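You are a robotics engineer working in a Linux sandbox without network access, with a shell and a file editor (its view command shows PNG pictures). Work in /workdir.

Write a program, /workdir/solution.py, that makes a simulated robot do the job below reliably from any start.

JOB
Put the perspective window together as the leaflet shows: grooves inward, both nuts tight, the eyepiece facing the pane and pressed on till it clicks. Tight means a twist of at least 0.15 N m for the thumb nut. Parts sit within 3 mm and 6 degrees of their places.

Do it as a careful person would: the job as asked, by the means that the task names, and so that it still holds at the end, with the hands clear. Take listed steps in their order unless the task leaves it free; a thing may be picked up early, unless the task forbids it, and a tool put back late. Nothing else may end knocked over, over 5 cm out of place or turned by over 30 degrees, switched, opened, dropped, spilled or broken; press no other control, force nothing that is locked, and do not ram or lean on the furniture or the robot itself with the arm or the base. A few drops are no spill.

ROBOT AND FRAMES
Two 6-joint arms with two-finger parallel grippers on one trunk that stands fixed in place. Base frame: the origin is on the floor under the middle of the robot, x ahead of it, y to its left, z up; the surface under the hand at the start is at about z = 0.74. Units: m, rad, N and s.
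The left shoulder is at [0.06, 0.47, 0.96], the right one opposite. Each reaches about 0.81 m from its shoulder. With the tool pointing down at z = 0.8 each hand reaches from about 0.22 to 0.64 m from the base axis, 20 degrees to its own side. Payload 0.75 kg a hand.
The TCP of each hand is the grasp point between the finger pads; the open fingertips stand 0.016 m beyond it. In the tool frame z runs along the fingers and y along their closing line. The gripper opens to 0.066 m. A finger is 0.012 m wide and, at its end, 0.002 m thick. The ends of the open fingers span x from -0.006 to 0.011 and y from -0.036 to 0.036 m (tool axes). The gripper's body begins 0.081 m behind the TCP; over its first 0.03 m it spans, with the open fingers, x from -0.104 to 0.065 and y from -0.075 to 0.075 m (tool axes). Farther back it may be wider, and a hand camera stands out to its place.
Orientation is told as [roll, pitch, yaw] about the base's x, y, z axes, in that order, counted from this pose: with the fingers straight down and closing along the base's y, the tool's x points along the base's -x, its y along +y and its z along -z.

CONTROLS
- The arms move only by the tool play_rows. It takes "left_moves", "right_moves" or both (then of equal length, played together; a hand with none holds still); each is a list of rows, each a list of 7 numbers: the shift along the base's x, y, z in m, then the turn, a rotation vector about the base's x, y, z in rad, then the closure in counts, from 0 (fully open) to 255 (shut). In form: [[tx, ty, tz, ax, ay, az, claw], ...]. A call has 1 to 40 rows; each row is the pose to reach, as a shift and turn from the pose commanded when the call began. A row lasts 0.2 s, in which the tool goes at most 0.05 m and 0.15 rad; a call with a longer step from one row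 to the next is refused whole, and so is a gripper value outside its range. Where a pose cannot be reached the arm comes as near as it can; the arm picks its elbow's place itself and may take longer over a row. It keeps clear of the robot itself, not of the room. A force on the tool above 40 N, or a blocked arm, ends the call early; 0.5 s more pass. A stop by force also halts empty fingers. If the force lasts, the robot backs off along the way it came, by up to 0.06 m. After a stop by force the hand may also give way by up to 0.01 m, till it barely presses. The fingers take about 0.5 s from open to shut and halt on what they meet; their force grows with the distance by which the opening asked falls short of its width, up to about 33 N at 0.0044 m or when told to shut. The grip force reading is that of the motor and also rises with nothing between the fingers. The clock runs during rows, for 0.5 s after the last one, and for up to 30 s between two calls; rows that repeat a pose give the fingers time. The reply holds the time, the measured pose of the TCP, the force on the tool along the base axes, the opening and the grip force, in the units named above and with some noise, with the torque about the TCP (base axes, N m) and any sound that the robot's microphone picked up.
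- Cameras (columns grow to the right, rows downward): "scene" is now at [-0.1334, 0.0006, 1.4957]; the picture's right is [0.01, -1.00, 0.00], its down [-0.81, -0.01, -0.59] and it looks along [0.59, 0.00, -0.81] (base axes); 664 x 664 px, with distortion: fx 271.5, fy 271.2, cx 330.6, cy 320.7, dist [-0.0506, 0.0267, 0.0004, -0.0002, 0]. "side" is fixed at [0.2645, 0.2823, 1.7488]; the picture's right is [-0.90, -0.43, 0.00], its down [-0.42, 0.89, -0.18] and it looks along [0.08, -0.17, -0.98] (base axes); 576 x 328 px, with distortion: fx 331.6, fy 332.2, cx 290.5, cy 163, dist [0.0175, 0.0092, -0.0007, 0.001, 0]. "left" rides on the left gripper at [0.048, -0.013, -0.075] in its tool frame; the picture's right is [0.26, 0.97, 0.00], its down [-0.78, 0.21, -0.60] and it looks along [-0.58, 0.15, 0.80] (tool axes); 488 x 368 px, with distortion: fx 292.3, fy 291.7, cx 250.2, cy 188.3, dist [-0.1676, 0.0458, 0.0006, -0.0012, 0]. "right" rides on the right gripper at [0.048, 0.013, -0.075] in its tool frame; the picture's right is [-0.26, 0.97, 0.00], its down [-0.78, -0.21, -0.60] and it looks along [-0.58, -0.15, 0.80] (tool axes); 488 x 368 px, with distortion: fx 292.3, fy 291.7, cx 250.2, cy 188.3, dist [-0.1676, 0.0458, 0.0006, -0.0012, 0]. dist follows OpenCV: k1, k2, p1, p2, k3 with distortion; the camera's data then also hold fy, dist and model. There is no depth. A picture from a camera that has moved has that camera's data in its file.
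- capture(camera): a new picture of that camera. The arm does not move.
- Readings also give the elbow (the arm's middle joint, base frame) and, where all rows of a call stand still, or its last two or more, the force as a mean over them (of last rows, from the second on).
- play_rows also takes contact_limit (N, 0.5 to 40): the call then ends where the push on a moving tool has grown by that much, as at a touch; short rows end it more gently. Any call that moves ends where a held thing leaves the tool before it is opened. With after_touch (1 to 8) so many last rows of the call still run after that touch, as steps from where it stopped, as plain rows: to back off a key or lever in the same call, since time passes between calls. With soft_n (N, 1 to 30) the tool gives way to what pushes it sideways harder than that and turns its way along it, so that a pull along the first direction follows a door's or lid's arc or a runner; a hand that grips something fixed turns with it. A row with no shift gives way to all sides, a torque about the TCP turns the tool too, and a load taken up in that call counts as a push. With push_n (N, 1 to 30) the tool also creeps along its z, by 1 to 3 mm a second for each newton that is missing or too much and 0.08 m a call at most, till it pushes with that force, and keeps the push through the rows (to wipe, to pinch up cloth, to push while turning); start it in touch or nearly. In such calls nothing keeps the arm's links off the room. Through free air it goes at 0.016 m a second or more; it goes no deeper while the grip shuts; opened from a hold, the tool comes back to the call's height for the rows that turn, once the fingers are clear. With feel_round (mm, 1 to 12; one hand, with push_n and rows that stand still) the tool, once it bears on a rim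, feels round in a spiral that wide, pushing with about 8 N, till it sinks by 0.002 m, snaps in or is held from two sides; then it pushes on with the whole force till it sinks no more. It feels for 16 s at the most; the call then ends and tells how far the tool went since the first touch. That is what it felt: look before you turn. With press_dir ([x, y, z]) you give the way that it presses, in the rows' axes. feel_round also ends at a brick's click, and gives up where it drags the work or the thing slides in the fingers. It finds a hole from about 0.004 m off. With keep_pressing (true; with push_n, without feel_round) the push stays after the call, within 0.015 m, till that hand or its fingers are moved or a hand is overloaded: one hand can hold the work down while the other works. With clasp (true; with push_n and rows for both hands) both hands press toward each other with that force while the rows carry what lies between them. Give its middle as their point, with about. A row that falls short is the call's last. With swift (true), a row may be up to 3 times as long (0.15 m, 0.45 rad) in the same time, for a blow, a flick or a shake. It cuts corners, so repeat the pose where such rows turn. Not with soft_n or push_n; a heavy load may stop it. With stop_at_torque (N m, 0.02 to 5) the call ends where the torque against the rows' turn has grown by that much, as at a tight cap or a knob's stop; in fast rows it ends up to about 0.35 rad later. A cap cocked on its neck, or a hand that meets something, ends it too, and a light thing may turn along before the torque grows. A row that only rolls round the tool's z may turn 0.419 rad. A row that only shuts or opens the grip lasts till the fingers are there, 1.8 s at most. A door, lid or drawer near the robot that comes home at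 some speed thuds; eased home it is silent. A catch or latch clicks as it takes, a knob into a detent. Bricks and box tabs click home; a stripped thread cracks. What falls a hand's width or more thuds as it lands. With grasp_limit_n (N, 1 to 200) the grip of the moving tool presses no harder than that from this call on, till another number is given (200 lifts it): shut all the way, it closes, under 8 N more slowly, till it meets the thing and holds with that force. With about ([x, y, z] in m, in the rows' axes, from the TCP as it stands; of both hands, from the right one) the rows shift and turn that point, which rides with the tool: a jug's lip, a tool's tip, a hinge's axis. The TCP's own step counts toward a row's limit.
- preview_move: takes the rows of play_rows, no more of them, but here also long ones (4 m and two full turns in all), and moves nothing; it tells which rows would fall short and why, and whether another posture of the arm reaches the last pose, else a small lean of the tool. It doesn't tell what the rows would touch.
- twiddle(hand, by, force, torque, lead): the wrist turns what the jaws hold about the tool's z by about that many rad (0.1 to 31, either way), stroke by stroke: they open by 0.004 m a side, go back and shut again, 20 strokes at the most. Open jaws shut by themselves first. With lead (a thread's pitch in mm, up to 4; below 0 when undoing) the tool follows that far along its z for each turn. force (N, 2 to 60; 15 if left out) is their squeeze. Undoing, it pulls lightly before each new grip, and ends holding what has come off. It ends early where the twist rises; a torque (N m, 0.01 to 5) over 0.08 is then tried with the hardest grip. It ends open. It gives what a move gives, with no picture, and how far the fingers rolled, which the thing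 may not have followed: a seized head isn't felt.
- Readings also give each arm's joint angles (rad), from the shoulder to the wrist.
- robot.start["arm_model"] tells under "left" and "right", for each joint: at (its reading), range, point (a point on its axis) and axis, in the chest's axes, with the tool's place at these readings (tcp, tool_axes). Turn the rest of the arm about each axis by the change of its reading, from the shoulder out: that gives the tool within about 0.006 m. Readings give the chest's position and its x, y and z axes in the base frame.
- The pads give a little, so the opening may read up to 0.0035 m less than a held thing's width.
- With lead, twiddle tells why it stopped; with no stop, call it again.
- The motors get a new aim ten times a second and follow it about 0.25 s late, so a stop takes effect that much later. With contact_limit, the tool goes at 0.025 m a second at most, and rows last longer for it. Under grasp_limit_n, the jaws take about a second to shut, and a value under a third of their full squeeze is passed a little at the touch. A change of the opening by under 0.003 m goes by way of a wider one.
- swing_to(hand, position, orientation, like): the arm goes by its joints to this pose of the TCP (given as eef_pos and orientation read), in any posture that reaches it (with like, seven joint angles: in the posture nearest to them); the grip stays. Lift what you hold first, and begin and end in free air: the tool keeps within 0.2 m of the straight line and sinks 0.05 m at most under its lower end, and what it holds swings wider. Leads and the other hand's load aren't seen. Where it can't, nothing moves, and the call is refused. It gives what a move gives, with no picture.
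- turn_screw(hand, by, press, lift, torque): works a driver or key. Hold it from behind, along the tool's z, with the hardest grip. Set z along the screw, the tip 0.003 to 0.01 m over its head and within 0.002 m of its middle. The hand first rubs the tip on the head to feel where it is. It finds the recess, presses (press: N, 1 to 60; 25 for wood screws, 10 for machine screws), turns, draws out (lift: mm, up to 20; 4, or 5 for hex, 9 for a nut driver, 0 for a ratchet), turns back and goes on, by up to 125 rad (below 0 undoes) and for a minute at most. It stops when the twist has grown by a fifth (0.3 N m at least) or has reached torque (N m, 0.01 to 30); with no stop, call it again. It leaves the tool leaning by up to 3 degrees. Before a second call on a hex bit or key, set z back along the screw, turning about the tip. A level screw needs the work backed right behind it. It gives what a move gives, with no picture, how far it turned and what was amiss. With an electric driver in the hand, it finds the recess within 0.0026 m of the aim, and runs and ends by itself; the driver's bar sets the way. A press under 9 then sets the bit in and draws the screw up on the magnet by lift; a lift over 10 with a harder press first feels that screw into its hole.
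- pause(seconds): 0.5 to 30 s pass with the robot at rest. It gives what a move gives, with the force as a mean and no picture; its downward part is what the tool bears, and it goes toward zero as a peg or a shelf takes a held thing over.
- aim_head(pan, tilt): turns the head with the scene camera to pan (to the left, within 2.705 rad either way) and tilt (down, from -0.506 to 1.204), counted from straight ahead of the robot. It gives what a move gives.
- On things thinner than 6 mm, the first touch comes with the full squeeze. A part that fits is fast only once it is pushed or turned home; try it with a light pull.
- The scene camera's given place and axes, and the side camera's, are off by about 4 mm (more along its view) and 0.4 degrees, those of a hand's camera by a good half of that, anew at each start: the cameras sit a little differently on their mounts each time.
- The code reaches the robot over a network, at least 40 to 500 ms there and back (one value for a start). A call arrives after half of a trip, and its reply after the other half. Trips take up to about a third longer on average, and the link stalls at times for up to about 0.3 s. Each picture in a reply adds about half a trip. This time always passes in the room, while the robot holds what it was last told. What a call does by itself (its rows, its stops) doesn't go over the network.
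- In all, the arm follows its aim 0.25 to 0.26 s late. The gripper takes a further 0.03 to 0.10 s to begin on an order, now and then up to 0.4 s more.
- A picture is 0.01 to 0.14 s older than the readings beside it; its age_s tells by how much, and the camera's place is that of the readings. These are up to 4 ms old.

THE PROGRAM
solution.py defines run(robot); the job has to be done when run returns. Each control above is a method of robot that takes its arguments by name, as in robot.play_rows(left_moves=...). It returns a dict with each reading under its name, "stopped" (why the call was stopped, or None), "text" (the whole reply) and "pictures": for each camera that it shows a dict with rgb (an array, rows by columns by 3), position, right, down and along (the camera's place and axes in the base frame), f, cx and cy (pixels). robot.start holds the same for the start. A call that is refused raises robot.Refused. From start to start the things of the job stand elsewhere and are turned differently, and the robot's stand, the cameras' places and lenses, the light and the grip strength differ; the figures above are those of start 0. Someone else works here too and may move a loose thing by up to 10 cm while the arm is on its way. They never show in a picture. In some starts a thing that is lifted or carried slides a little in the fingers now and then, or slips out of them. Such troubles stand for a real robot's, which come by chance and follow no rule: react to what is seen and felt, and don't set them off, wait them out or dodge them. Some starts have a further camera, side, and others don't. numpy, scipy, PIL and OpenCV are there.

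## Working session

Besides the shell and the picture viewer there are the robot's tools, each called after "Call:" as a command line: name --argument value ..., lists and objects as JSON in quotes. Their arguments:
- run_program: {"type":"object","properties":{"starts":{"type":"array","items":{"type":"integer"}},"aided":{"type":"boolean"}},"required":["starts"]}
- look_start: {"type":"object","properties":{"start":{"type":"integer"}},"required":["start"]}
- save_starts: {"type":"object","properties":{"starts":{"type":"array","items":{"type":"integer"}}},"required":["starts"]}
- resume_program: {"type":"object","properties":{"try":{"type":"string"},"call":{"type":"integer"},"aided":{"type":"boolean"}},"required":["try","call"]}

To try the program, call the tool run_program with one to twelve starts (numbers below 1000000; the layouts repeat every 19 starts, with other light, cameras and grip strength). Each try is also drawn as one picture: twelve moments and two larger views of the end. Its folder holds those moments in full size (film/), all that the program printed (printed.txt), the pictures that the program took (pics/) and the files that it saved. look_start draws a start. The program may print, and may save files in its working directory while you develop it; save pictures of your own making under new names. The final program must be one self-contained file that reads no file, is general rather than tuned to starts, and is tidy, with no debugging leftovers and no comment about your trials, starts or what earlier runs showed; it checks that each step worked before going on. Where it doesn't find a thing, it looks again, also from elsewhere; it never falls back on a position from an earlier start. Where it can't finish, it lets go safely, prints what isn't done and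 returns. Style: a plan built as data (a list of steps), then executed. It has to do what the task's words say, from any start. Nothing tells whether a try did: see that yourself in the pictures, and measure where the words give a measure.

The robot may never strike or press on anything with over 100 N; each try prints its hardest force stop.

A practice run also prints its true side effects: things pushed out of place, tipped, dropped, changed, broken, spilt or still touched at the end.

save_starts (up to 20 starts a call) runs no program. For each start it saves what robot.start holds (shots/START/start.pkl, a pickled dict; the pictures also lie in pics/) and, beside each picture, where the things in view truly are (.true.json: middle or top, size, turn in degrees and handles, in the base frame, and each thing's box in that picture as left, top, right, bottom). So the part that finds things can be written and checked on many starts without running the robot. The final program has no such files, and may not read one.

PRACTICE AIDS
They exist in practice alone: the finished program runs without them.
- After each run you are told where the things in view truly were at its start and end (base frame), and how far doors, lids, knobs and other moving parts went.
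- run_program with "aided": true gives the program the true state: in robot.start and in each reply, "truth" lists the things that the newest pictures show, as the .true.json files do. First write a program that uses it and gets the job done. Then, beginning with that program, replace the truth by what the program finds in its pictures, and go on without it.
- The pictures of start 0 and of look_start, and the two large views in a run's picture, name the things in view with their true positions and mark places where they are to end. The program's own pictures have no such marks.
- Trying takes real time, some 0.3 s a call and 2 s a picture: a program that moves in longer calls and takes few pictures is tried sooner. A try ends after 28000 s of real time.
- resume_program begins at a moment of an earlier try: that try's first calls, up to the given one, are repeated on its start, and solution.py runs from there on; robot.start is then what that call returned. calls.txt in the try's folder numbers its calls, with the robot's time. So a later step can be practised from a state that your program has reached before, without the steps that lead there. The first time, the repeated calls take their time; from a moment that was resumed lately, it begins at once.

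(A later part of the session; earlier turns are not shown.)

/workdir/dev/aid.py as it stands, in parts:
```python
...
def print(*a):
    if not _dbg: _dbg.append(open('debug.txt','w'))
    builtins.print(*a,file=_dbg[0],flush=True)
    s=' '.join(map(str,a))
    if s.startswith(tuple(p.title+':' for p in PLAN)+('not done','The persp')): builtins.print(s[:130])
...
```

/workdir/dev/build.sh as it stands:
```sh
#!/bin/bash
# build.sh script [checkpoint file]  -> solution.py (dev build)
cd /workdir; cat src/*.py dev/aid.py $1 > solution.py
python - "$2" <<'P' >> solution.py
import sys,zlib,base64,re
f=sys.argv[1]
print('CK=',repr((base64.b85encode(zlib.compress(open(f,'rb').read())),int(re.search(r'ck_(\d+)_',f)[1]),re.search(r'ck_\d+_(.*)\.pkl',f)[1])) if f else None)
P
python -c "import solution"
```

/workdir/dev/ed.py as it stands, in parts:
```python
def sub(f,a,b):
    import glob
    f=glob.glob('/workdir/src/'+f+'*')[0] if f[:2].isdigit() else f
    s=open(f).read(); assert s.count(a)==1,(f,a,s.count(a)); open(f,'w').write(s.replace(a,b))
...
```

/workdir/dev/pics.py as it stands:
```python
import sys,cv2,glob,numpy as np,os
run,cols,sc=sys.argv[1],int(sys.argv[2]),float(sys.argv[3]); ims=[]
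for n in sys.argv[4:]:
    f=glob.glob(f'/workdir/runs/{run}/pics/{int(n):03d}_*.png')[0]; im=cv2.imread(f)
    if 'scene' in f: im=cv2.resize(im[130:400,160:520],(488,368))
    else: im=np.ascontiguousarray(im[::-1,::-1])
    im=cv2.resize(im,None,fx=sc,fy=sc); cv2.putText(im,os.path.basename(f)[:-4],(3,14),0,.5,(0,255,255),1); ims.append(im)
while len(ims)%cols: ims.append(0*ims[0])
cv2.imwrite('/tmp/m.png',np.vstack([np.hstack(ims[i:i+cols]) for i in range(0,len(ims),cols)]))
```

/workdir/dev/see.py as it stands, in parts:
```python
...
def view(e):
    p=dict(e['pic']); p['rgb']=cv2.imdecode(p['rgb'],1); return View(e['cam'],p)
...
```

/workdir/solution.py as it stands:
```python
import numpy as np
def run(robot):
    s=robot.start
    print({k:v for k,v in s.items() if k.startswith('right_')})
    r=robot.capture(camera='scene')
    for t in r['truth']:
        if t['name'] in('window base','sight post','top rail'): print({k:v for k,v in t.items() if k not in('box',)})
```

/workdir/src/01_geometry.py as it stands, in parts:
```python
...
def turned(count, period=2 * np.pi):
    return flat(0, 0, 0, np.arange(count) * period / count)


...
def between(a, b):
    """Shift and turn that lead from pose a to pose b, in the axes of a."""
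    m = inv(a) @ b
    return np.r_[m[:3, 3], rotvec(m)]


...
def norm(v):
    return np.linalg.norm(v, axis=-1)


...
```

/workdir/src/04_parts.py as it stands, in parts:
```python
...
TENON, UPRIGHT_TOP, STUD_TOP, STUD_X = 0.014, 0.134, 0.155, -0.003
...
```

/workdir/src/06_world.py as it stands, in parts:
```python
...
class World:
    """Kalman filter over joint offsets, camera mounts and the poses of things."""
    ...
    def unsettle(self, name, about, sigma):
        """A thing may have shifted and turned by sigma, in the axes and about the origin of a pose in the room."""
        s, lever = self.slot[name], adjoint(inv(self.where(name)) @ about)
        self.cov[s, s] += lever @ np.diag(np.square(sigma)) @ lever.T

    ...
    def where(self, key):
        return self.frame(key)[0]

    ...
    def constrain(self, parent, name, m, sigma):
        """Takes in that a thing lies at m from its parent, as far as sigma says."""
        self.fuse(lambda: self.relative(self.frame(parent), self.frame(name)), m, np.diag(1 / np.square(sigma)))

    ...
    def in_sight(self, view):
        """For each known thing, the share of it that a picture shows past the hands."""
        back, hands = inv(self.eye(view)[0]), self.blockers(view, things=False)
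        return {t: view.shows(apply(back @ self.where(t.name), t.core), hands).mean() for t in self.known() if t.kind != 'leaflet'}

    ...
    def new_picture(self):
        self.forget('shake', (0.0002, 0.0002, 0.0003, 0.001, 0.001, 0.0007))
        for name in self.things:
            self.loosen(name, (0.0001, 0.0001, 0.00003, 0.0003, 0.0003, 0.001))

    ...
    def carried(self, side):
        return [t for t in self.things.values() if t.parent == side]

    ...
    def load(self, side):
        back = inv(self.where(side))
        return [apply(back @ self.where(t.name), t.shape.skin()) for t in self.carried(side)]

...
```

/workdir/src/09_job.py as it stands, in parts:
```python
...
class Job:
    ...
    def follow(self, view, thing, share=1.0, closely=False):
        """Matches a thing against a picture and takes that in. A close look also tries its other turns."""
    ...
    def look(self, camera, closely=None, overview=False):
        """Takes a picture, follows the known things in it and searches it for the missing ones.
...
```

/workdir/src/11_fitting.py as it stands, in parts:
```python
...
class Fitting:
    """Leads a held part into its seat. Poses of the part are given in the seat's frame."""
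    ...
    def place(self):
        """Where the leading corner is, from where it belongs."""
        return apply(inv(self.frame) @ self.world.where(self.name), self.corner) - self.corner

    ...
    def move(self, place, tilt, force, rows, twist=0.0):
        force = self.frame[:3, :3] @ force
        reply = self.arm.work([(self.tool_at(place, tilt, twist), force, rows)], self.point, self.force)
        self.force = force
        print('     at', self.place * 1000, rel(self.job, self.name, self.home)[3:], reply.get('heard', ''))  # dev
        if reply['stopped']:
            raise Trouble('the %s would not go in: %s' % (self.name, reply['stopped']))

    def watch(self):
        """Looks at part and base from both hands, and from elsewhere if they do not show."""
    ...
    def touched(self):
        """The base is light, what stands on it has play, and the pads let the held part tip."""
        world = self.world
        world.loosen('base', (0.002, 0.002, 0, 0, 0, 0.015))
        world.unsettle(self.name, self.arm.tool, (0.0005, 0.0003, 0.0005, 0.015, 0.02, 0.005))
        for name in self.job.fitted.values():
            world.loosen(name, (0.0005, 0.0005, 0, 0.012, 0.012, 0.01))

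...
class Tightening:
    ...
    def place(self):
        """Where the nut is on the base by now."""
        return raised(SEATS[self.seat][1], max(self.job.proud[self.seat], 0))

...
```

```bash
cd /workdir && cat src/05_view.py | sed -n 60,133p; ls runs/045_start207/pics | grep png | sort -n | sed -n 30,95p | tr '\n' ' '
```

```text
    def contrast(self, uv, normals):
        """Strength of an edge across each normal, at several pixels for each."""
        gx, gy = (cv2.remap(g, uv.astype(np.float32), None, cv2.INTER_LINEAR) for g in self.slopes)
        nx, ny, dark = normals.astype(np.float32).T[:, :, None, None]
        across = gx * nx + gy * ny
        return np.maximum(norm(across) - 0.7 * norm(gy * nx - gx * ny), 0) * ((across * dark)[..., 0] <= 0)

    def nearest_edges(self, uv, normals, reach):
        steps = np.arange(-int(2 * reach) - 2, int(2 * reach) + 3) * 0.5
        g = self.contrast(uv[:, None] + steps[:, None] * normals[:, None, :2], normals)
        inner = g[:, 1:-1]
        strength = np.where((inner >= g[:, :-2]) & (inner > g[:, 2:]), inner ** 2 / (inner ** 2 + 16), 0)
        i, j = np.arange(len(g)), (strength * np.exp(-(steps[1:-1] / reach) ** 2)).argmax(1)
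        a, b, c = g[i, j], g[i, j + 1], g[i, j + 2]
        return steps[j + 1] + 0.25 * np.clip((a - c) / np.minimum(a - 2 * b + c, -1e-6), -1, 1), strength[i, j]

    def refine(self, shape, m, expected, trust, blockers, reaches):
        """Draws the model onto the nearest edges. Gives the pose, its information and the share that fits."""
        for reach in reaches:
            points, normals = self.outline(shape, m, blockers)
            if len(points) < 12:
                return None
            uv, rates = self.rates(m, points)
            jac = np.einsum('ni,nij->nj', normals[:, :2], rates)
            offset, strength = self.nearest_edges(uv, normals, reach)
            prior, step = between(expected, m), np.zeros(6)
            for _ in range(3):
                weight = strength / (1 + ((offset - jac @ step) / (0.35 * reach)) ** 2) ** 2
                weight *= 1 / (0.25 + weight.sum() / 250)
                info = jac.T @ (jac * weight[:, None])
                step = np.linalg.solve(info + trust, jac.T @ (weight * offset) - trust @ prior)
            m = m @ nudge(step)
        miss = offset - jac @ step
        return {'pose': m, 'info': info, 'pull': jac.T @ (weight * miss), 'count': len(miss),
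                'fit': float(np.mean(strength * (abs(miss) < 0.9)))}

    def locate(self, shape, expected, cov, blockers):
        """The best match of a shape among the poses that the covariance allows."""
        points, normals = self.outline(shape, expected, blockers)
        if len(points) < 12:
            return None
        trust = np.linalg.inv(cov)
        some = slice(None, None, 1 + len(points) // 160)
        uv, rates = self.rates(expected, points[some])
        root = np.linalg.cholesky(cov)
        _, spread, modes = np.linalg.svd((rates @ root).reshape(-1, 6) / np.sqrt(len(uv)), full_matrices=False)
        starts = [expected]
        if spread[0] > 1.0:
            modes = modes[spread > 0.6]
            rng = np.random.default_rng(0)
            draws = rng.normal(0, 1.25, (int(np.clip(np.prod(np.maximum(2.5 * spread, 1)) * 12, 60, 4000)), len(modes)))
            shifts = rates @ root @ modes.T

            def rating(draws):
                g = self.contrast(uv[:, None] + (shifts @ draws.T).transpose(0, 2, 1), normals[some])
                return (g / (g + 5)).mean(0) - 0.004 * np.sum(draws ** 2, 1)

            for _ in range(2):
                best = draws[np.argsort(-rating(draws))[:30]]
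                draws = np.repeat(best, 20, 0)
                draws = np.vstack([best, draws + rng.normal(0, 1, draws.shape) * 1.2 / spread[:len(modes)].clip(2)])
            picks = []
            for draw in draws[np.argsort(-rating(draws))[:150]]:
                if len(picks) < 3 and all(norm((draw - p) * spread[:len(modes)]) > 2.5 for p in picks):
                    picks.append(draw)
            starts = [expected @ nudge(root @ modes.T @ p) for p in picks]
        found = [self.refine(shape, m, expected, trust, blockers, (3, 2.5, 2, 1.5, 1.5)) for m in starts]
        found = [f for f in found if f]
        for f in found:
            off = between(expected, f['pose'])
            f['surprise'], f['spread'] = float(off @ trust @ off), spread[0]
        return max(found, key=merit, default=None)


119_right.png 122_left.png 124_left.png 132_left.png 135_left.png 137_right.png 145_left.png 146_right.png 150_left.png 151_right.png 162_left.png 163_right.png 169_right.png 173_right.png 175_right.png 182_right.png 184_right.png 186_left.png 194_right.png 195_left.png 202_right.png 203_left.png 205_right.png 206_left.png 208_right.png 209_left.png 213_right.png 214_left.png 216_right.png 217_left.png 223_scene.png 224_left.png 226_left.png 228_left.png 231_right.png 234_left.png 239_right.png 240_left.png 243_right.png 244_left.png 250_right.png 251_left.png 253_right.png 254_left.png 256_right.png 257_left.png 264_left.png 267_left.png 270_right.png 272_right.png 278_right.png 280_right.png 282_left.png 286_right.png 287_left.png 290_right.png 291_left.png 297_left.png 300_left.png 302_left.png 309_left.png 311_left.png 313_right.png 318_left.png 319_right.png 322_left.png 
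```

```bash
cd /workdir && python dev/pics.py 045_start207 4 0.8 194 195 202 203 205 206 208 209 213 214 216 217 231 234 253 254
```

```text
(no output)
```

View /tmp/m.png

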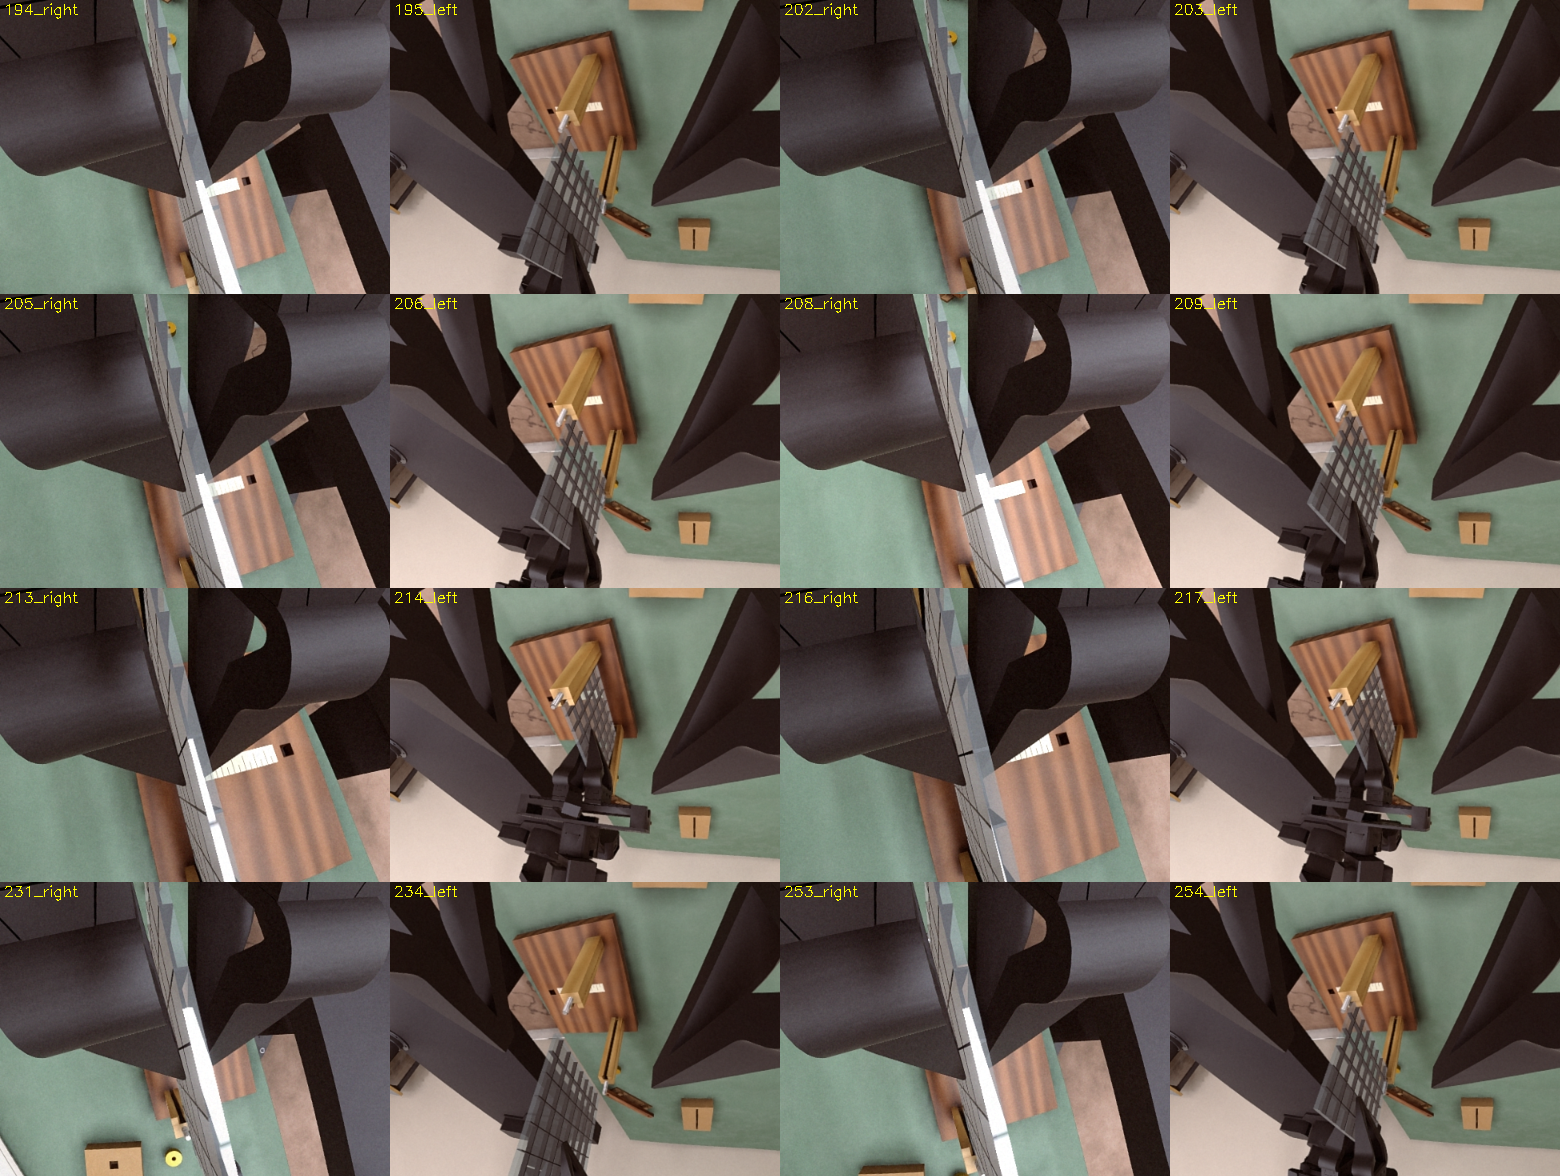

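```bash
cd /workdir && cat dev/ed.py; grep -n "TENON *=\|TENON," src/04_parts.py | head -3; python - <<'E'
from dev.ed import sub
sub('11','''    @property
    def frame(self):''','''    @property
    def sunk(self):
        """Whether a tenon is well down in its mortise, where a pull might wedge it and lift the base along."""
        return self.kind in ('upright', 'post') and self.place[2] < TENON - 0.0035

    @property
    def frame(self):''')
sub('11','''        seen = {**job.look(arm.side), **job.look(mate)}
        for enough''','''        seen = {**job.look(arm.side), **job.look(mate)}
        if self.sunk and 'base' not in seen:
            self.follow_shove()
        for enough''')
sub('11','''    def approach(self):''','''    def follow_shove(self):
        """Takes the base to have gone along with the tenon that is in it."""
        shove = norm(self.place[:2])
        print('   follow shove', self.place * 1000)  # dev
        self.world.unsettle('base', self.frame, (shove, shove, 0, 0, 0, 4 * shove))
        self.world.constrain('base', self.name, self.home, (0.001, 0.001, 1, 1, 1, 0.05))

    def approach(self):''')
sub('11','''        self.touched()
        self.watch()
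        ends =''','''        self.touched()
        try:
            self.watch()
        except Trouble:
            if not (self.sunk and self.world.carried(self.arm.side) and self.world.things['base'].found):
                raise
            print('   by feel', self.place * 1000)  # dev
            self.job.upset = True  # the part is put home by feel, and the table is looked over afterwards
            return True
        ends =''')
sub('11','''        for push in (self.how.push, 2 * self.how.push):
            self.move(aside, 0, -push * UP, 4)''','''        for push, near in ((self.how.push, 0.003), (2 * self.how.push, 0.008)):
            self.move(aside, 0, -push * UP, 4)''')
sub('11','''if self.kind != 'eyepiece' and self.place[2] > 0.003:''','''if self.kind != 'eyepiece' and self.place[2] > near:''')
sub('11','''if self.clicked if self.kind == 'eyepiece' else self.place[2] < 0.003:''','''if self.clicked if self.kind == 'eyepiece' else self.place[2] < near:''')
E
grep -n -A14 "def send_home" src/11_fitting.py; grep -h -B12 -A3 "does not go home" runs/044_start171/debug.txt | cut -c1-170
```

```text
def sub(f,a,b):
    import glob
    f=glob.glob('/workdir/src/'+f+'*')[0] if f[:2].isdigit() else f
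    s=open(f).read(); assert s.count(a)==1,(f,a,s.count(a)); open(f,'w').write(s.replace(a,b))
def cut(f,a,b,new):
    """replace from the start of a up to (not including) b"""
    import glob
    f=glob.glob('/workdir/src/'+f+'*')[0] if f[:2].isdigit() else f
    s=open(f).read(); assert s.count(a)==1,(f,a,s.count(a)); i=s.index(a); j=s.index(b,i+len(a)) if b else len(s)
    open(f,'w').write(s[:i]+new+s[j:])
2:TENON, UPRIGHT_TOP, STUD_TOP, STUD_X = 0.014, 0.134, 0.155, -0.003
18:    s = Shape().block(span(0.01), span(0.01), (TENON, UPRIGHT_TOP)).box(span(0.0065), span(0.0065), (0, TENON), 0.002)
19:    s.rect(span(0.01), span(0.01), TENON, 0.002)
212:    def send_home(self):
213-        aside = self.place * (1, 1, 0)
214-        self.move(aside, 0, -2 * UP, 4 + int(self.how.entry / 0.005))
215-        for push, near in ((self.how.push, 0.003), (2 * self.how.push, 0.008)):
216-            self.move(aside, 0, -push * UP, 4)
217-            if self.kind != 'eyepiece' and self.place[2] > near:
218-                self.is_in()  # it may have slid in the fingers
219-            if self.clicked if self.kind == 'eyepiece' else self.place[2] < near:
220-                return self.move(self.place, 0, -min(push / 2, 3) * UP, 3)
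221-        raise Trouble('the %s does not go home' % self.name)
222-
223-    def enter(self):
224-        """Gets the part into the mouth of its seat; a nut slips over its stud as far as the thread."""
225-        way_in = self.thread_in if self.kind == 'pane' else self.tip_in if self.how.tilt else self.drop_in
226-        for _ in range(5):
     at [ -2.3   0.2 111.9] [  0.5 -47.5   6.7] 
pane:0.69/0 base:0.92/0 [ -0.8   0.4 114.5] [ -2.  -64.9   2.4] [0.4 0.3 0.3 2.6 2.6 2.5]
pane:0.69/0 base:0.90/0 [ -2.1   0.  115.6] [ -1.3 -62.   -2. ] [0.4 0.3 0.3 2.5 2.6 2.5]
     at [ -2.2  -0.7 101.8] [ -0.  -56.8   2.6] 
pane:0.69/0 base:0.90/0 [ -2.5   0.3 101.7] [  1.1 -55.6   2.5] [0.5 0.4 0.3 3.2 2.9 3.1]
   ends [ -2.8   0.7 110.1  -2.5   0.3 101.3]
     at [-1.7  0.2 99.7] [ 7.4  4.3 -2.9] 
pane:0.70/0 base:0.88/0 [-1.7  1.1 99.9] [ 8.1  3.3 -1.9] [0.5 0.4 0.4 3.3 2.9 3.2]
   ends [-1.7  0.8 99.4 -1.7  1.1 99.9]
     at [ 1.9 -0.3  4.6] [ -3.5 -13.6  -2.5] 
     at [ 2.5 -0.5  4.3] [ -5.9 -17.8   3.2] 
     at [2.3 0.2 4.5] [ -1.7 -15.5  -6.7] 
slide the pane down the grooves: the pane does not go home
** slide the pane down the grooves False base [356.  83.] 90 est [ -2.2  -2.  -14.9] second upright [0. 0. 0.] -1 real 803 cpu 106
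== checkpoint 4 call 204 t 566.0
pane:0.71/1 base:0.91/0 [  4.8  -0.  124.7] [ -0.  -65.   -3.1] [0.4 0.3 0.3 2.6 2.5 2.5]
--
     at [ -0.4  -1.1 113. ] [ -1.2 -55.4   1.4] 
pane:0.71/0 base:0.91/0 [ -0.4   0.8 118.7] [ -0.6 -70.2   2.8] [0.5 0.4 0.3 2.7 2.7 2.6]
pane:0.70/0 base:0.90/0 [ -1.6   0.6 112.8] [  2.5 -60.8  -2.4] [0.4 0.3 0.3 2.5 2.7 2.5]
     at [ -3.3  -0.5 100.9] [ -0.6 -55.3   0.5] 
pane:0.71/0 base:0.91/0 [ -3.4   0.5 101.1] [  1.6 -55.9   2.4] [0.5 0.4 0.3 3.1 3.  3.1]
   ends [ -3.7   0.8 109.6  -3.4   0.5 100.8]
     at [-3.3  2.6 98.6] [12.6 13.5 -5. ] 
pane:0.71/0 base:0.90/0 [-3.   3.3 98.7] [13.9 12.2 -2.4] [0.5 0.4 0.4 3.2 3.  3.2]
   ends [-3.   3.  96.8 -3.   3.4 98.8]
     at [ 5.1  0.6 10. ] [ -7.1 -28.6   1.1] 
     at [5.9 1.9 8.1] [ -7.1 -31.5  -1. ] 
     at [6.1 2.2 6.7] [ -8.9 -31.5   0.2] 
slide the pane down the grooves: the pane does not go home
** slide the pane down the grooves False base [356.  83.] 90 est [ -2.1  -1.5 -14.9] second upright [-5.  0.  0.] -1 real 1031 cpu 134
== checkpoint 4 call 270 t 723.0
pane:0.59/3 base:0.95/1 [  3.7  -0.4 123.4] [ -3.1 -65.    3. ] [0.5 0.4 0.3 2.7 2.8 2.3]
```

```bash
cd /workdir && dev/build.sh dev/full.py >/dev/null; cat > /tmp/t1.py <<'E'
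import sys,pickle,glob,builtins
import solution as S
from solution import *
from dev.see import view
print=builtins.print; S.print=lambda *a:None
def setup(e):
    job=Job.__new__(Job); w=job.world=World(THINGS); b=e['before']; w.x,w.cov=b['x'].copy(),b['cov'].copy(); w.readings,w.widths,w.mounts=dict(b['rd']),dict(b['wd']),dict(b['mounts'])
    for n,(p,a,f) in b['th'].items(): t=w.things[n]; t.parent,t.anchor,t.found=p,a.copy(),f
    job.fitted={}; job.clicks=0; job.arms={s:Arm(job,s) for s in SIDES}; return job
for run in sys.argv[1:]:
    L=pickle.load(open(f'runs/{run}/log.pkl','rb')); skip=-1
    for i,e in enumerate(L[:-1]):
        th=e['before']['th']
        for name in ('post','upright 1','upright 2'):
            if th[name][0]==e['cam'] and L[i+1]['cam']==MATE[e['cam']] and i>skip:
                job=setup(e); w=job.world; r=inv(w.where('base'))@w.where(name)
                opts=[(norm(between(p@t,r)[:3])+norm(between(p@t,r)[3:])*.01,s,p@t) for s,(k,p) in SEATS.items() if k==name.rstrip(' 12') for t in turned(HANDLING[k].turns)]
                _,seat,home=min(opts,key=lambda o:o[0]); f=Fitting(job,name,seat,home,np.zeros(3))
                if not f.sunk or norm(f.place[:2])>0.03 or norm(f.place[:2])<0.006: continue
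                skip=i+3; off=f.place*1000; after=setup(L[i+2]).world.where('base'); b0=w.where('base')
                v0,v1=view(e),view(L[i+1]); sh0=w.in_sight(v0); sh1=w.in_sight(v1)
                job.follow(v0,w.things[name],sh0[w.things[name]]); w.new_picture(); job.follow(v1,w.things[name],sh1[w.things[name]])
                f.follow_shove(); b1=w.where('base'); w.new_picture()
                r1=job.follow(v1,w.things['base'],min(.5,sh1[w.things['base']]))
                print(run,name,off,'shares %.2f %.2f'%(sh0[w.things['base']],sh1[w.things['base']]),'old err',between(after,b0)[[0,1,5]]*1000,'new',between(after,b1)[[0,1,5]]*1000,r1 and (round(r1['fit'],2),round(r1['spread'],1)),between(after,w.where('base'))[[0,1,5]]*1000)
E
python /tmp/t1.py 044_start171 044_start182 044_start187 042_start154 042_start152 044_start172 044_start174 046_start202
```

```text
044_start171 upright 2 [9.1 4.6 4.1] shares 0.46 0.95 old err [-0.3 -1.2  9. ] new [-0.4  0.5  6. ] (0.72, np.float64(1.7)) [-0.9 -0.   0.2]
044_start171 upright 1 [-8.3  6.8  4.3] shares 0.44 0.99 old err [-6.   0.9 34.9] new [ 1.3 -1.8 35.4] (0.74, np.float64(3.1)) [ 0.1  0.2 -0.9]
044_start182 upright 1 [-2.7 -5.9  2.8] shares 0.20 0.91 old err [ 0. -0.  0.] new [ 0.3  0.  -1.6] (0.76, np.float64(1.3)) [0.4 0.4 0.9]
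044_start182 upright 2 [-5.   6.3  2.1] shares 0.56 0.95 old err [-0.1 -0.   1.8] new [-0.1  0.4  3.7] (0.78, np.float64(1.4)) [ 0.4  0.7 -1. ]
044_start182 post [-8.8 -7.   5.9] shares 0.28 0.81 old err [ 4.4  6.4 32.1] new [-3.5 -0.1 34.7] (0.9, np.float64(3.3)) [-1.2 -0.  -1.9]
044_start187 upright 1 [-4.5 -6.8  4.4] shares 0.36 0.88 old err [  1.7   0.7 -13.1] new [ -0.1   0.8 -11.3] (0.88, np.float64(1.8)) [ 0.2  0.4 -0. ]
044_start187 upright 2 [4.  7.2 1. ] shares 0.23 0.93 old err [1.9 1.3 5.3] new [0.4 0.4 4.8] (0.77, np.float64(1.3)) [0.8 0.3 0. ]
044_start187 post [-8.7 -7.4  5.9] shares 0.33 0.86 old err [ -4.3   8.7 -35.9] new [  1.7  -0.2 -38.6] (0.73, np.float64(2.6)) [ 0.2 -0.2 -0.1]
042_start154 upright 2 [5.9 3.  0.8] shares 0.23 0.99 old err [-1.6 -1.3 15.6] new [ 1.7  1.2 12.7] (0.83, np.float64(1.9)) [-0.1  0.3 -0.3]
042_start154 upright 1 [-10.   13.1   7.5] shares 0.49 0.93 old err [-6.6  1.2 40.1] new [ 1.7 -2.1 42.5] (0.73, np.float64(3.8)) [-0.2  0.3 -1.2]
042_start152 upright 2 [8.4 3.3 3.9] shares 0.45 0.96 old err [-0.7 -1.4 13.4] new [0.3 1.4 9.5] (0.76, np.float64(2.0)) [-0.8 -0.2 -0.8]
042_start152 upright 1 [-8.4  3.8  3.5] shares 0.55 0.74 old err [-7.7 -0.1 39.3] new [ 2.  -1.8 41.9] (0.8, np.float64(3.2)) [-0.8  0.4 -1.1]
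042_start152 post [ 7.1 -5.   6. ] shares 0.28 0.93 old err [ -5.6   3.6 -31.5] new [  1.3   1.  -29.4] (0.81, np.float64(3.1)) [ 0.2  0.6 -0.4]
044_start172 upright 1 [-3.4 11.7  5.1] shares 0.17 0.95 old err [ 4.1 -2.3 51.2] new [ 2.3  8.9 43.3] (0.69, np.float64(3.6)) [-0.4  4.9 -1.1]
044_start172 upright 2 [-3.3  8.   6.5] shares 0.53 0.99 old err [-2.1  0.3 10.7] new [-0.   0.3  9.4] (0.74, np.float64(1.8)) [ 0.2 -0.3 -0.3]
044_start172 post [ 4.9 -4.3  6.2] shares 0.34 0.90 old err [ -3.5   4.  -30.4] new [  2.2   0.1 -30.3] (0.75, np.float64(2.4)) [-0.3 -0.3  1. ]
044_start174 upright 1 [-9.1  9.6  8.8] shares 0.61 0.97 old err [-6.5  0.8 35. ] new [ 1.3 -1.5 35.6] (0.78, np.float64(3.2)) [ 0.4  0.2 -1.9]
044_start174 post [5.3 5.1 5.4] shares 0.30 0.88 old err [ -3.7   4.8 -33.6] new [  1.   -0.  -30.7] (0.78, np.float64(2.5)) [-0.3 -0.3 -0. ]
046_start202 upright 1 [-5.2  4.   3.8] shares 0.16 0.96 old err [-0.7 -1.7 16.1] new [ 1.   0.8 11.5] (0.8, np.float64(2.0)) [-0.7 -0.4 -0.3]
046_start202 upright 2 [-10.9  15.8   8.8] shares 0.45 0.99 old err [-8.   2.4 53.6] new [ 2.3 -4.5 53.7] (0.75, np.float64(3.8)) [-0.4 -1.4 -4.7]
```

```bash
cd /workdir && sed -n 60,100p runs/045_start200/calls.txt | tr '\n' ';'; python dev/pics.py 045_start200 4 0.8 65 71 74 83 84 98 112 113 130 134 135 154; cat src/12_layout.py
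```

```text
60 146.1 s play_rows;61 150.0 s play_rows;62 155.0 s play_rows;63 159.6 s play_rows;64 159.7 s capture;65 160.0 s capture;66 161.9 s play_rows;67 164.1 s play_rows;68 166.5 s play_rows;69 167.2 s swing_to;70 168.0 s swing_to;71 171.8 s play_rows;72 172.6 s swing_to;73 173.7 s play_rows;74 176.9 s play_rows;75 179.9 s play_rows;76 182.3 s play_rows;77 182.3 s capture;78 188.4 s play_rows;79 188.4 s capture;80 191.4 s play_rows;81 191.5 s capture;82 195.6 s play_rows;83 196.0 s capture;84 200.1 s play_rows;85 200.1 s capture;86 207.7 s play_rows;87 213.3 s play_rows;88 217.7 s play_rows;89 217.8 s capture;90 218.3 s capture;91 220.2 s play_rows;92 222.4 s play_rows;93 224.7 s play_rows;94 226.3 s play_rows;95 228.3 s play_rows;96 230.7 s play_rows;97 233.8 s play_rows;98 238.3 s play_rows;99 239.6 s play_rows;100 241.0 s play_rows;# ---------------------------------------------------------------- making room and bringing things within reach

BASE_HALF = np.array([0.105, 0.078])
TIP = 0.016 * UP  # the fingertips, in the tool's frame
SQUEEZE = 5.0
OVERHANG = 0.006


def overhang(job, bases):
    return -inset(job.table, apply_each(bases, grid((-1, 2, 2), (-1, 2, 2), (0, 1)) * [*BASE_HALF, 0])).min(-1)


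def slide(job, start, ends, shares):
    """Poses of the base (share, end) on its way, which swerves where a corner would pass over the table's front edge."""
    shares = np.reshape(shares, (-1, 1))
    x, y = (start[i, 3] + shares * (ends[..., i, 3] - start[i, 3]) for i in (0, 1))
    yaw = yaw_of(start) + shares * wrap(yaw_of(ends) - yaw_of(start))
    allowed = np.maximum(OVERHANG, overhang(job, start) * (1 - shares))
    return flat(x + (overhang(job, flat(x, y, TABLE, yaw)) - allowed).clip(0), y, TABLE, yaw)


def base_gaps(bases, points):
    """Distance of each point from the base's outline, for each pose of the base."""
    local = (points[:, :2] - bases[..., None, :2, 3]) @ bases[..., :2, :2]
    return norm((abs(local) - BASE_HALF).clip(0))


def footprint(world, name):
    points = apply(world.where(name), world.things[name].shape.skin(0.02))
    return np.unique(points[:, :2].round(2), axis=0)


def strangers(job):
    """What stands on the table apart from the base."""
    return [t for t in job.world.known() if job.world.root(t.name) != 'base' and t.parent not in SIDES]


def movable(job):
    """The small parts that a hand could take out of the way."""
    return [t for t in strangers(job) if t.kind in PORTABLE and min(taking_costs(job, t.name, side).min() for side in SIDES) < 3]


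def work_costs(job, bases):
    """How hard the remaining steps are with the base at each pose."""
    total = np.zeros(len(bases))
    for seat in sorted(set(SEATS) - set(job.fitted), key=lambda seat: SEATS[seat][0] != 'nut'):
        kind, some, options = SEATS[seat][0], total < 6, []
        for side in SIDES:
            taking = np.min([taking_costs(job, name, side) for name in loose_parts(job, kind)], 0)
            taking = np.minimum(taking, 0.5) if kind in PORTABLE else taking
            if kind == 'nut':
                options.append(turning_costs(seat, side, bases[some]) + taking.min())
            elif np.isfinite(taking).any():
                options.append((seating_costs(seat, side, bases[some]) + taking).min((1, 2)))
        total[some] += np.min(options, 0) if options else np.inf
    return total


def choose_stand(job):
    """Where the base should stand, or None if it stands well enough."""
    world, now = job.world, job.world.where('base')
    x, y, yaw = grid((0.3, 0.54, 0.02), (-0.2, 0.21, 0.025), (0, 6.2, np.pi / 12)).T
    bases = flat(x, y, TABLE, yaw)
    swing = abs(wrap(yaw - yaw_of(now)))
    costs = 0.7 + 0.5 * job.setbacks + 3 * norm(bases[:, :2, 3] - now[:2, 3]) + 0.3 * swing + 0.4 * (swing > 1.3)
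    costs += np.where(overhang(job, bases) > OVERHANG, np.inf, 20 * (overhang(job, bases) + 0.02).clip(0))
    small = movable(job)
    for thing in strangers(job):
        some, points = np.isfinite(costs), footprint(world, thing.name)
        gaps = base_gaps(slide(job, now, bases[some], np.linspace(0.15, 1, 6)), points).min((0, 2))
        if thing in small:
            costs[some] += 0.5 * (gaps < 0.035)
        else:
            least = min(0.02, base_gaps(now, points).min() - 0.003)
            costs[some] += np.where(gaps < least, np.inf, 20 * (0.04 - gaps).clip(0))
    some = np.isfinite(costs)
    bases = np.concatenate([[now], bases[some]])
    costs = np.r_[200 * max(overhang(job, now) - 0.018, 0), costs[some]]
    costs += work_costs(job, np.concatenate([[now], pose((0.008, 0, 0)) @ bases[1:]]))
    if not np.isfinite(costs.min()):
        raise Trouble('there is no place for the base from which the parts are within reach')
    print('stand', costs[0], costs.min(), bases[costs.argmin()][:2, 3] * 1000, np.degrees(yaw_of(bases[costs.argmin()])))  # dev
    return bases[costs.argmin()] if costs.argmin() else None


@dataclass
class Pinch:
    """How the shut fingers of one hand bear on an edge of the base."""
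    side: str
    line: np.ndarray  # a frame on the base, whose y axis runs out through both fingertips
    reach: float  # where on that axis the edge is
    swivel: float
    lean: float

    def tools(self, bases, gap):
        tools = bases @ self.line @ pose((0, self.reach + np.sign(self.reach) * gap, 0.011))
        tools[..., :3, :3] = tool_axes(bearing(tools[..., :3, 3] - SHOULDER[self.side]) + self.swivel, self.lean)
        return tools @ pose(-TIP)


def choose_pinch(job, goal):
    """How two hands can slide the base toward a goal: the pose reached and the two pinches."""
    world, now, options = job.world, job.world.where('base'), []
    others = world.obstacles(['base'] + [t.name for t in movable(job)])

    def cost(pinch, way):
        tools = pinch.tools(way, 0.01)
        gap = hand_gaps(tools, 0, others, TABLE - 0.01).min()
        if gap < 0.003 or hand_gaps(tools[:1], 0, [(SHAPES['base'], now)], 0) < -0.003:
            return np.inf
        return reach_costs(pinch.side, tools, (0, 0.05)).max() + abs(pinch.lean - 0.35) + 0.3 * abs(pinch.swivel) + 40 * max(0.01 - gap, 0)

    for share, k, offset in itertools.product((1, 0.8, 0.6, 0.45, 0.3), range(4), (0, 0.55, -0.55)):
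        way, line = slide(job, now, goal, np.linspace(0, share, 5))[:, 0], turned(4)[k] @ pose((offset * BASE_HALF[k % 2], 0, 0))
        slant = 1 - (way @ line)[:, 1, 1].min()
        total = 3 * (1 - share) + slant + 0.4 * abs(offset)
        if slant < 0.7 and total < min([option[0] for option in options], default=np.inf):
            pinches = [min((Pinch(side, line, sign * BASE_HALF[1 - k % 2], swivel, lean) for swivel in (0, 0.6, -0.6)
                            for lean in (0.15, 0.35, 0.55, 0.75)), key=lambda pinch: cost(pinch, way))
                       for side, sign in zip(SIDES, (1, -1))]
            left, right = (solve(pinch.side, pinch.tools(way[::2], 0)) for pinch in pinches)
            if all(world.clearance('left', a, 0, obstacles=(), other=[b]) > -0.005 for a, b in zip(left, right)):
                options.append((total + sum(cost(pinch, way) for pinch in pinches), way[-1], pinches))
    if not np.isfinite(min([option[0] for option in options], default=np.inf)):
        raise Trouble('the hands cannot get at the base to move it')
    return min(options, key=lambda option: option[0])[1:]


def slide_base(job, end, pinches):
    """Pinches the base between the shut fingers of both hands and slides it over the table."""
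    world, line, forces = job.world, pinches[0].line, dict.fromkeys(SIDES, FREE)

    def both(legs):
        """Leads both hands through legs of (pose of the base, gap, squeeze, rows)."""
        moves = {}
        for p in pinches:
            arm = job.arms[p.side]
            own = [(p.tools(m, gap), -np.sign(p.reach) * squeeze * (m @ line)[:3, 1], rows) for m, gap, squeeze, rows in legs]
            aims = arm.lead(own, TIP, forces[p.side])
            moves[p.side + '_moves'], forces[p.side] = arm.rows(aims + aims[-1:]), own[-1][1]
        if job.call('play_rows', **moves)['stopped']:
            raise Trouble('the hands were stopped at the base')

    def felt():
        """Where the base is by the fingertips, and by how much they are too close for holding it."""
        left, right = (apply(job.arms[side].tool, TIP) for side in SIDES)
        middle = flat(*(left + right)[:2] / 2, TABLE, bearing(left - right) - np.pi / 2)
        return middle @ inv(line), 2 * pinches[0].reach - norm(left - right)

    for p in pinches:
        job.arms[p.side].travel(raised(p.tools(world.where('base'), 0.012), 0.05))
    if not [side for side in SIDES if 'base' in job.look(side)] and 'base' not in job.look('scene'):
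        raise Trouble('the base is not recognised from above')
    now = world.where('base')
    for p in pinches:
        job.arms[p.side].grip(255)
        job.arms[p.side].glide(raised(p.tools(now, 0.01), 0.003))
        job.arms[p.side].settle(p.tools(now, 0.01), 0.003, tries=2)
        if job.arms[p.side].tool[2, 3] > p.tools(now, 0.01)[2, 3] + 0.007:
            raise Trouble('the fingers do not get down beside the base')
    world.loosen('base', (0.008, 0.008, 0, 0, 0, 0.08))
    both([(now, 0.002, 0, 4), (now, 0, SQUEEZE, 8)])
    far = np.inf
    for _ in range(4):
        now, short = felt()
        miss = between(now, end)
        print('   felt', now[:2, 3] * 1000, round(np.degrees(yaw_of(now))), miss[[0, 1, 5]] * 1000, round(short * 1000, 1), np.array([apply(a.tool, TIP)[2] for a in job.arms.values()]) * 1000, job.reply['left_force'], job.reply['right_force'])  # dev
        before, far = far, norm(miss[:2]) + 0.1 * abs(miss[5])
        if far > max(0.025, before - 0.003):
            raise Trouble('the base does not slide')
        if far < 0.007 or short > 0.012:
            break
        # The base trails behind the hands, so they aim a little beyond.
        shares = np.arange(0.007, far + 0.014, 0.007)[:20] / far
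        both([(m, 0, SQUEEZE, 1) for m in slide(job, now, end, shares)[:, 0]])
    now = felt()[0]
    world.put('base', None, now, (0.008, 0.008, 0.0002, 0.002, 0.002, 0.08))
    both([(now, 0, 0, 6), (now, 0.012, 0, 3), (raised(now, 0.05), 0.015, 0, 5)])
    for side in SIDES:
        job.park(side)
    if 'base' not in job.look('scene', overview=True) or world.missing():
        job.survey()


def free_spots(job, name, bases, avoid=()):
    """Spots on the table that are clear of everything but a part itself, and the room round each."""
    spots = grid((0.2, 0.62, 0.025), (-0.5, 0.51, 0.025), (TABLE, 1))
    others = np.vstack([*avoid, *(footprint(job.world, t.name) for t in strangers(job) if t.name != name)])
    room = np.minimum(cdist(spots[:, :2], others).min(1), base_gaps(bases, spots).min(0))
    free = (room > 0.05) & (inset(job.table, spots) > 0.035)
    return spots[free], room[free]


def move_part(job, name, seats, bases, avoid=()):
    """Sets a small part down where it is out of the way of the base and easy to take to one of the seats."""
    world, kind = job.world, job.world.things[name].kind
    spots, room = free_spots(job, name, bases, avoid)
    places = flat(spots[:, :1], spots[:, 1:2], TABLE, np.arange(0, 6.2, np.pi / 4))
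    base = 0.5 * norm(spots - world.where(name)[:3, 3]) + 8 * (0.09 - room).clip(0)
    taking = {side: taking_costs(job, name, side) for side in SIDES}
    later = {side: np.min([seating_costs(seat, side, bases[-1]).min(0) for seat in seats], 0) for side in SIDES}
    reach = {side: 0.5 * reach_costs(side, places[:, :, None] @ HANDLING[kind].holds, (0, hover_height(kind))) for side in SIDES}
    onward = np.min([reach[side] + np.minimum(later[side], 1.5 + later[side].min()) for side in SIDES], (0, 3)).clip(0, 6)
    costs = np.array([reach[side] + 2 * taking[side] + (base[:, None] + onward)[..., None] for side in SIDES])
    for k in np.argsort(costs, None)[:300]:
        s, spot, turn, hold = np.unravel_index(k, costs.shape)
        tool = places[spot, turn] @ HANDLING[kind].holds[hold]
        if np.isfinite(costs.flat[k]) and neighbour_costs(world, name, tool[None])[0] < 0.5:
            print('move', name, SIDES[s], places[spot, turn][:2, 3] * 1000, costs.flat[k], onward[spot, turn])  # dev
            pick(job, name, SIDES[s], HANDLING[kind].holds[hold])
            return set_down(job, name, places[spot, turn])
    raise Trouble('there is no way to move the %s' % name)


def put_aside(job, name):
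    """Sets a held part down on a free spot of the table."""
    world, side = job.world, job.world.things[name].parent
    spots, room = free_spots(job, name, world.where('base')[None])
    places = flat(spots[:, :1], spots[:, 1:2], TABLE, yaw_of(turned(8)))
    tools = places @ inv(world.where(name)) @ world.where(side)
    costs = reach_costs(side, tools, (0, 0.05)) - 30 * room.clip(0, 0.12)[:, None]
    set_down(job, name, places.reshape(-1, 4, 4)[costs.argmin()])


def examine(job, name):
    """A close look at a part from the nearer hand; what only seemed to be that part is dismissed."""
    world, thing = job.world, job.world.things[name]
    for side in sorted(SIDES, key=lambda side: norm(world.where(name)[:3, 3] - SHOULDER[side])):
        job.park(MATE[side])
        seen = job.inspect(side, name, side, (0, 0, HANDLING[thing.kind].height), closely=True)
        if name in seen or thing.parent in seen:
            return
    if thing.vague:
        job.dismissed.append(apply(world.where(name), thing.core))
    world.lose(name)
    raise Trouble('the %s is not recognised from close by' % name)


def stand_base(job):
    """Brings the base to where the hands can do the remaining steps."""
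    world = job.world
    for _ in range(8):
        goal = choose_stand(job)
        if goal is None:
            return
        end, pinches = choose_pinch(job, goal)
        way = slide(job, world.where('base'), goal, np.linspace(0, 1, 10))[:, 0]
        tips = np.concatenate([p.tools(slide(job, way[0], end, np.linspace(0, 1, 8))[:, 0], gap) for p in pinches for gap in (0, 0.02)])
        for thing in movable(job):
            m = world.where(thing.name)
            if base_gaps(way[1:], m[None, :3, 3]).min() < 0.04 or hand_gaps(tips, 0, [(thing.shape, m)], 0).min() < 0.015:
                examine(job, thing.name)
                seats = [seat for seat in SEATS if SEATS[seat][0] == thing.kind and seat not in job.fitted]
                move_part(job, thing.name, seats, way, apply_each(tips, np.outer((0.016, -0.04), UP))[..., :2])
        for side in SIDES:
            job.park(side)
        slide_base(job, end, pinches)
    raise Trouble('the base does not get to where it is needed')
```

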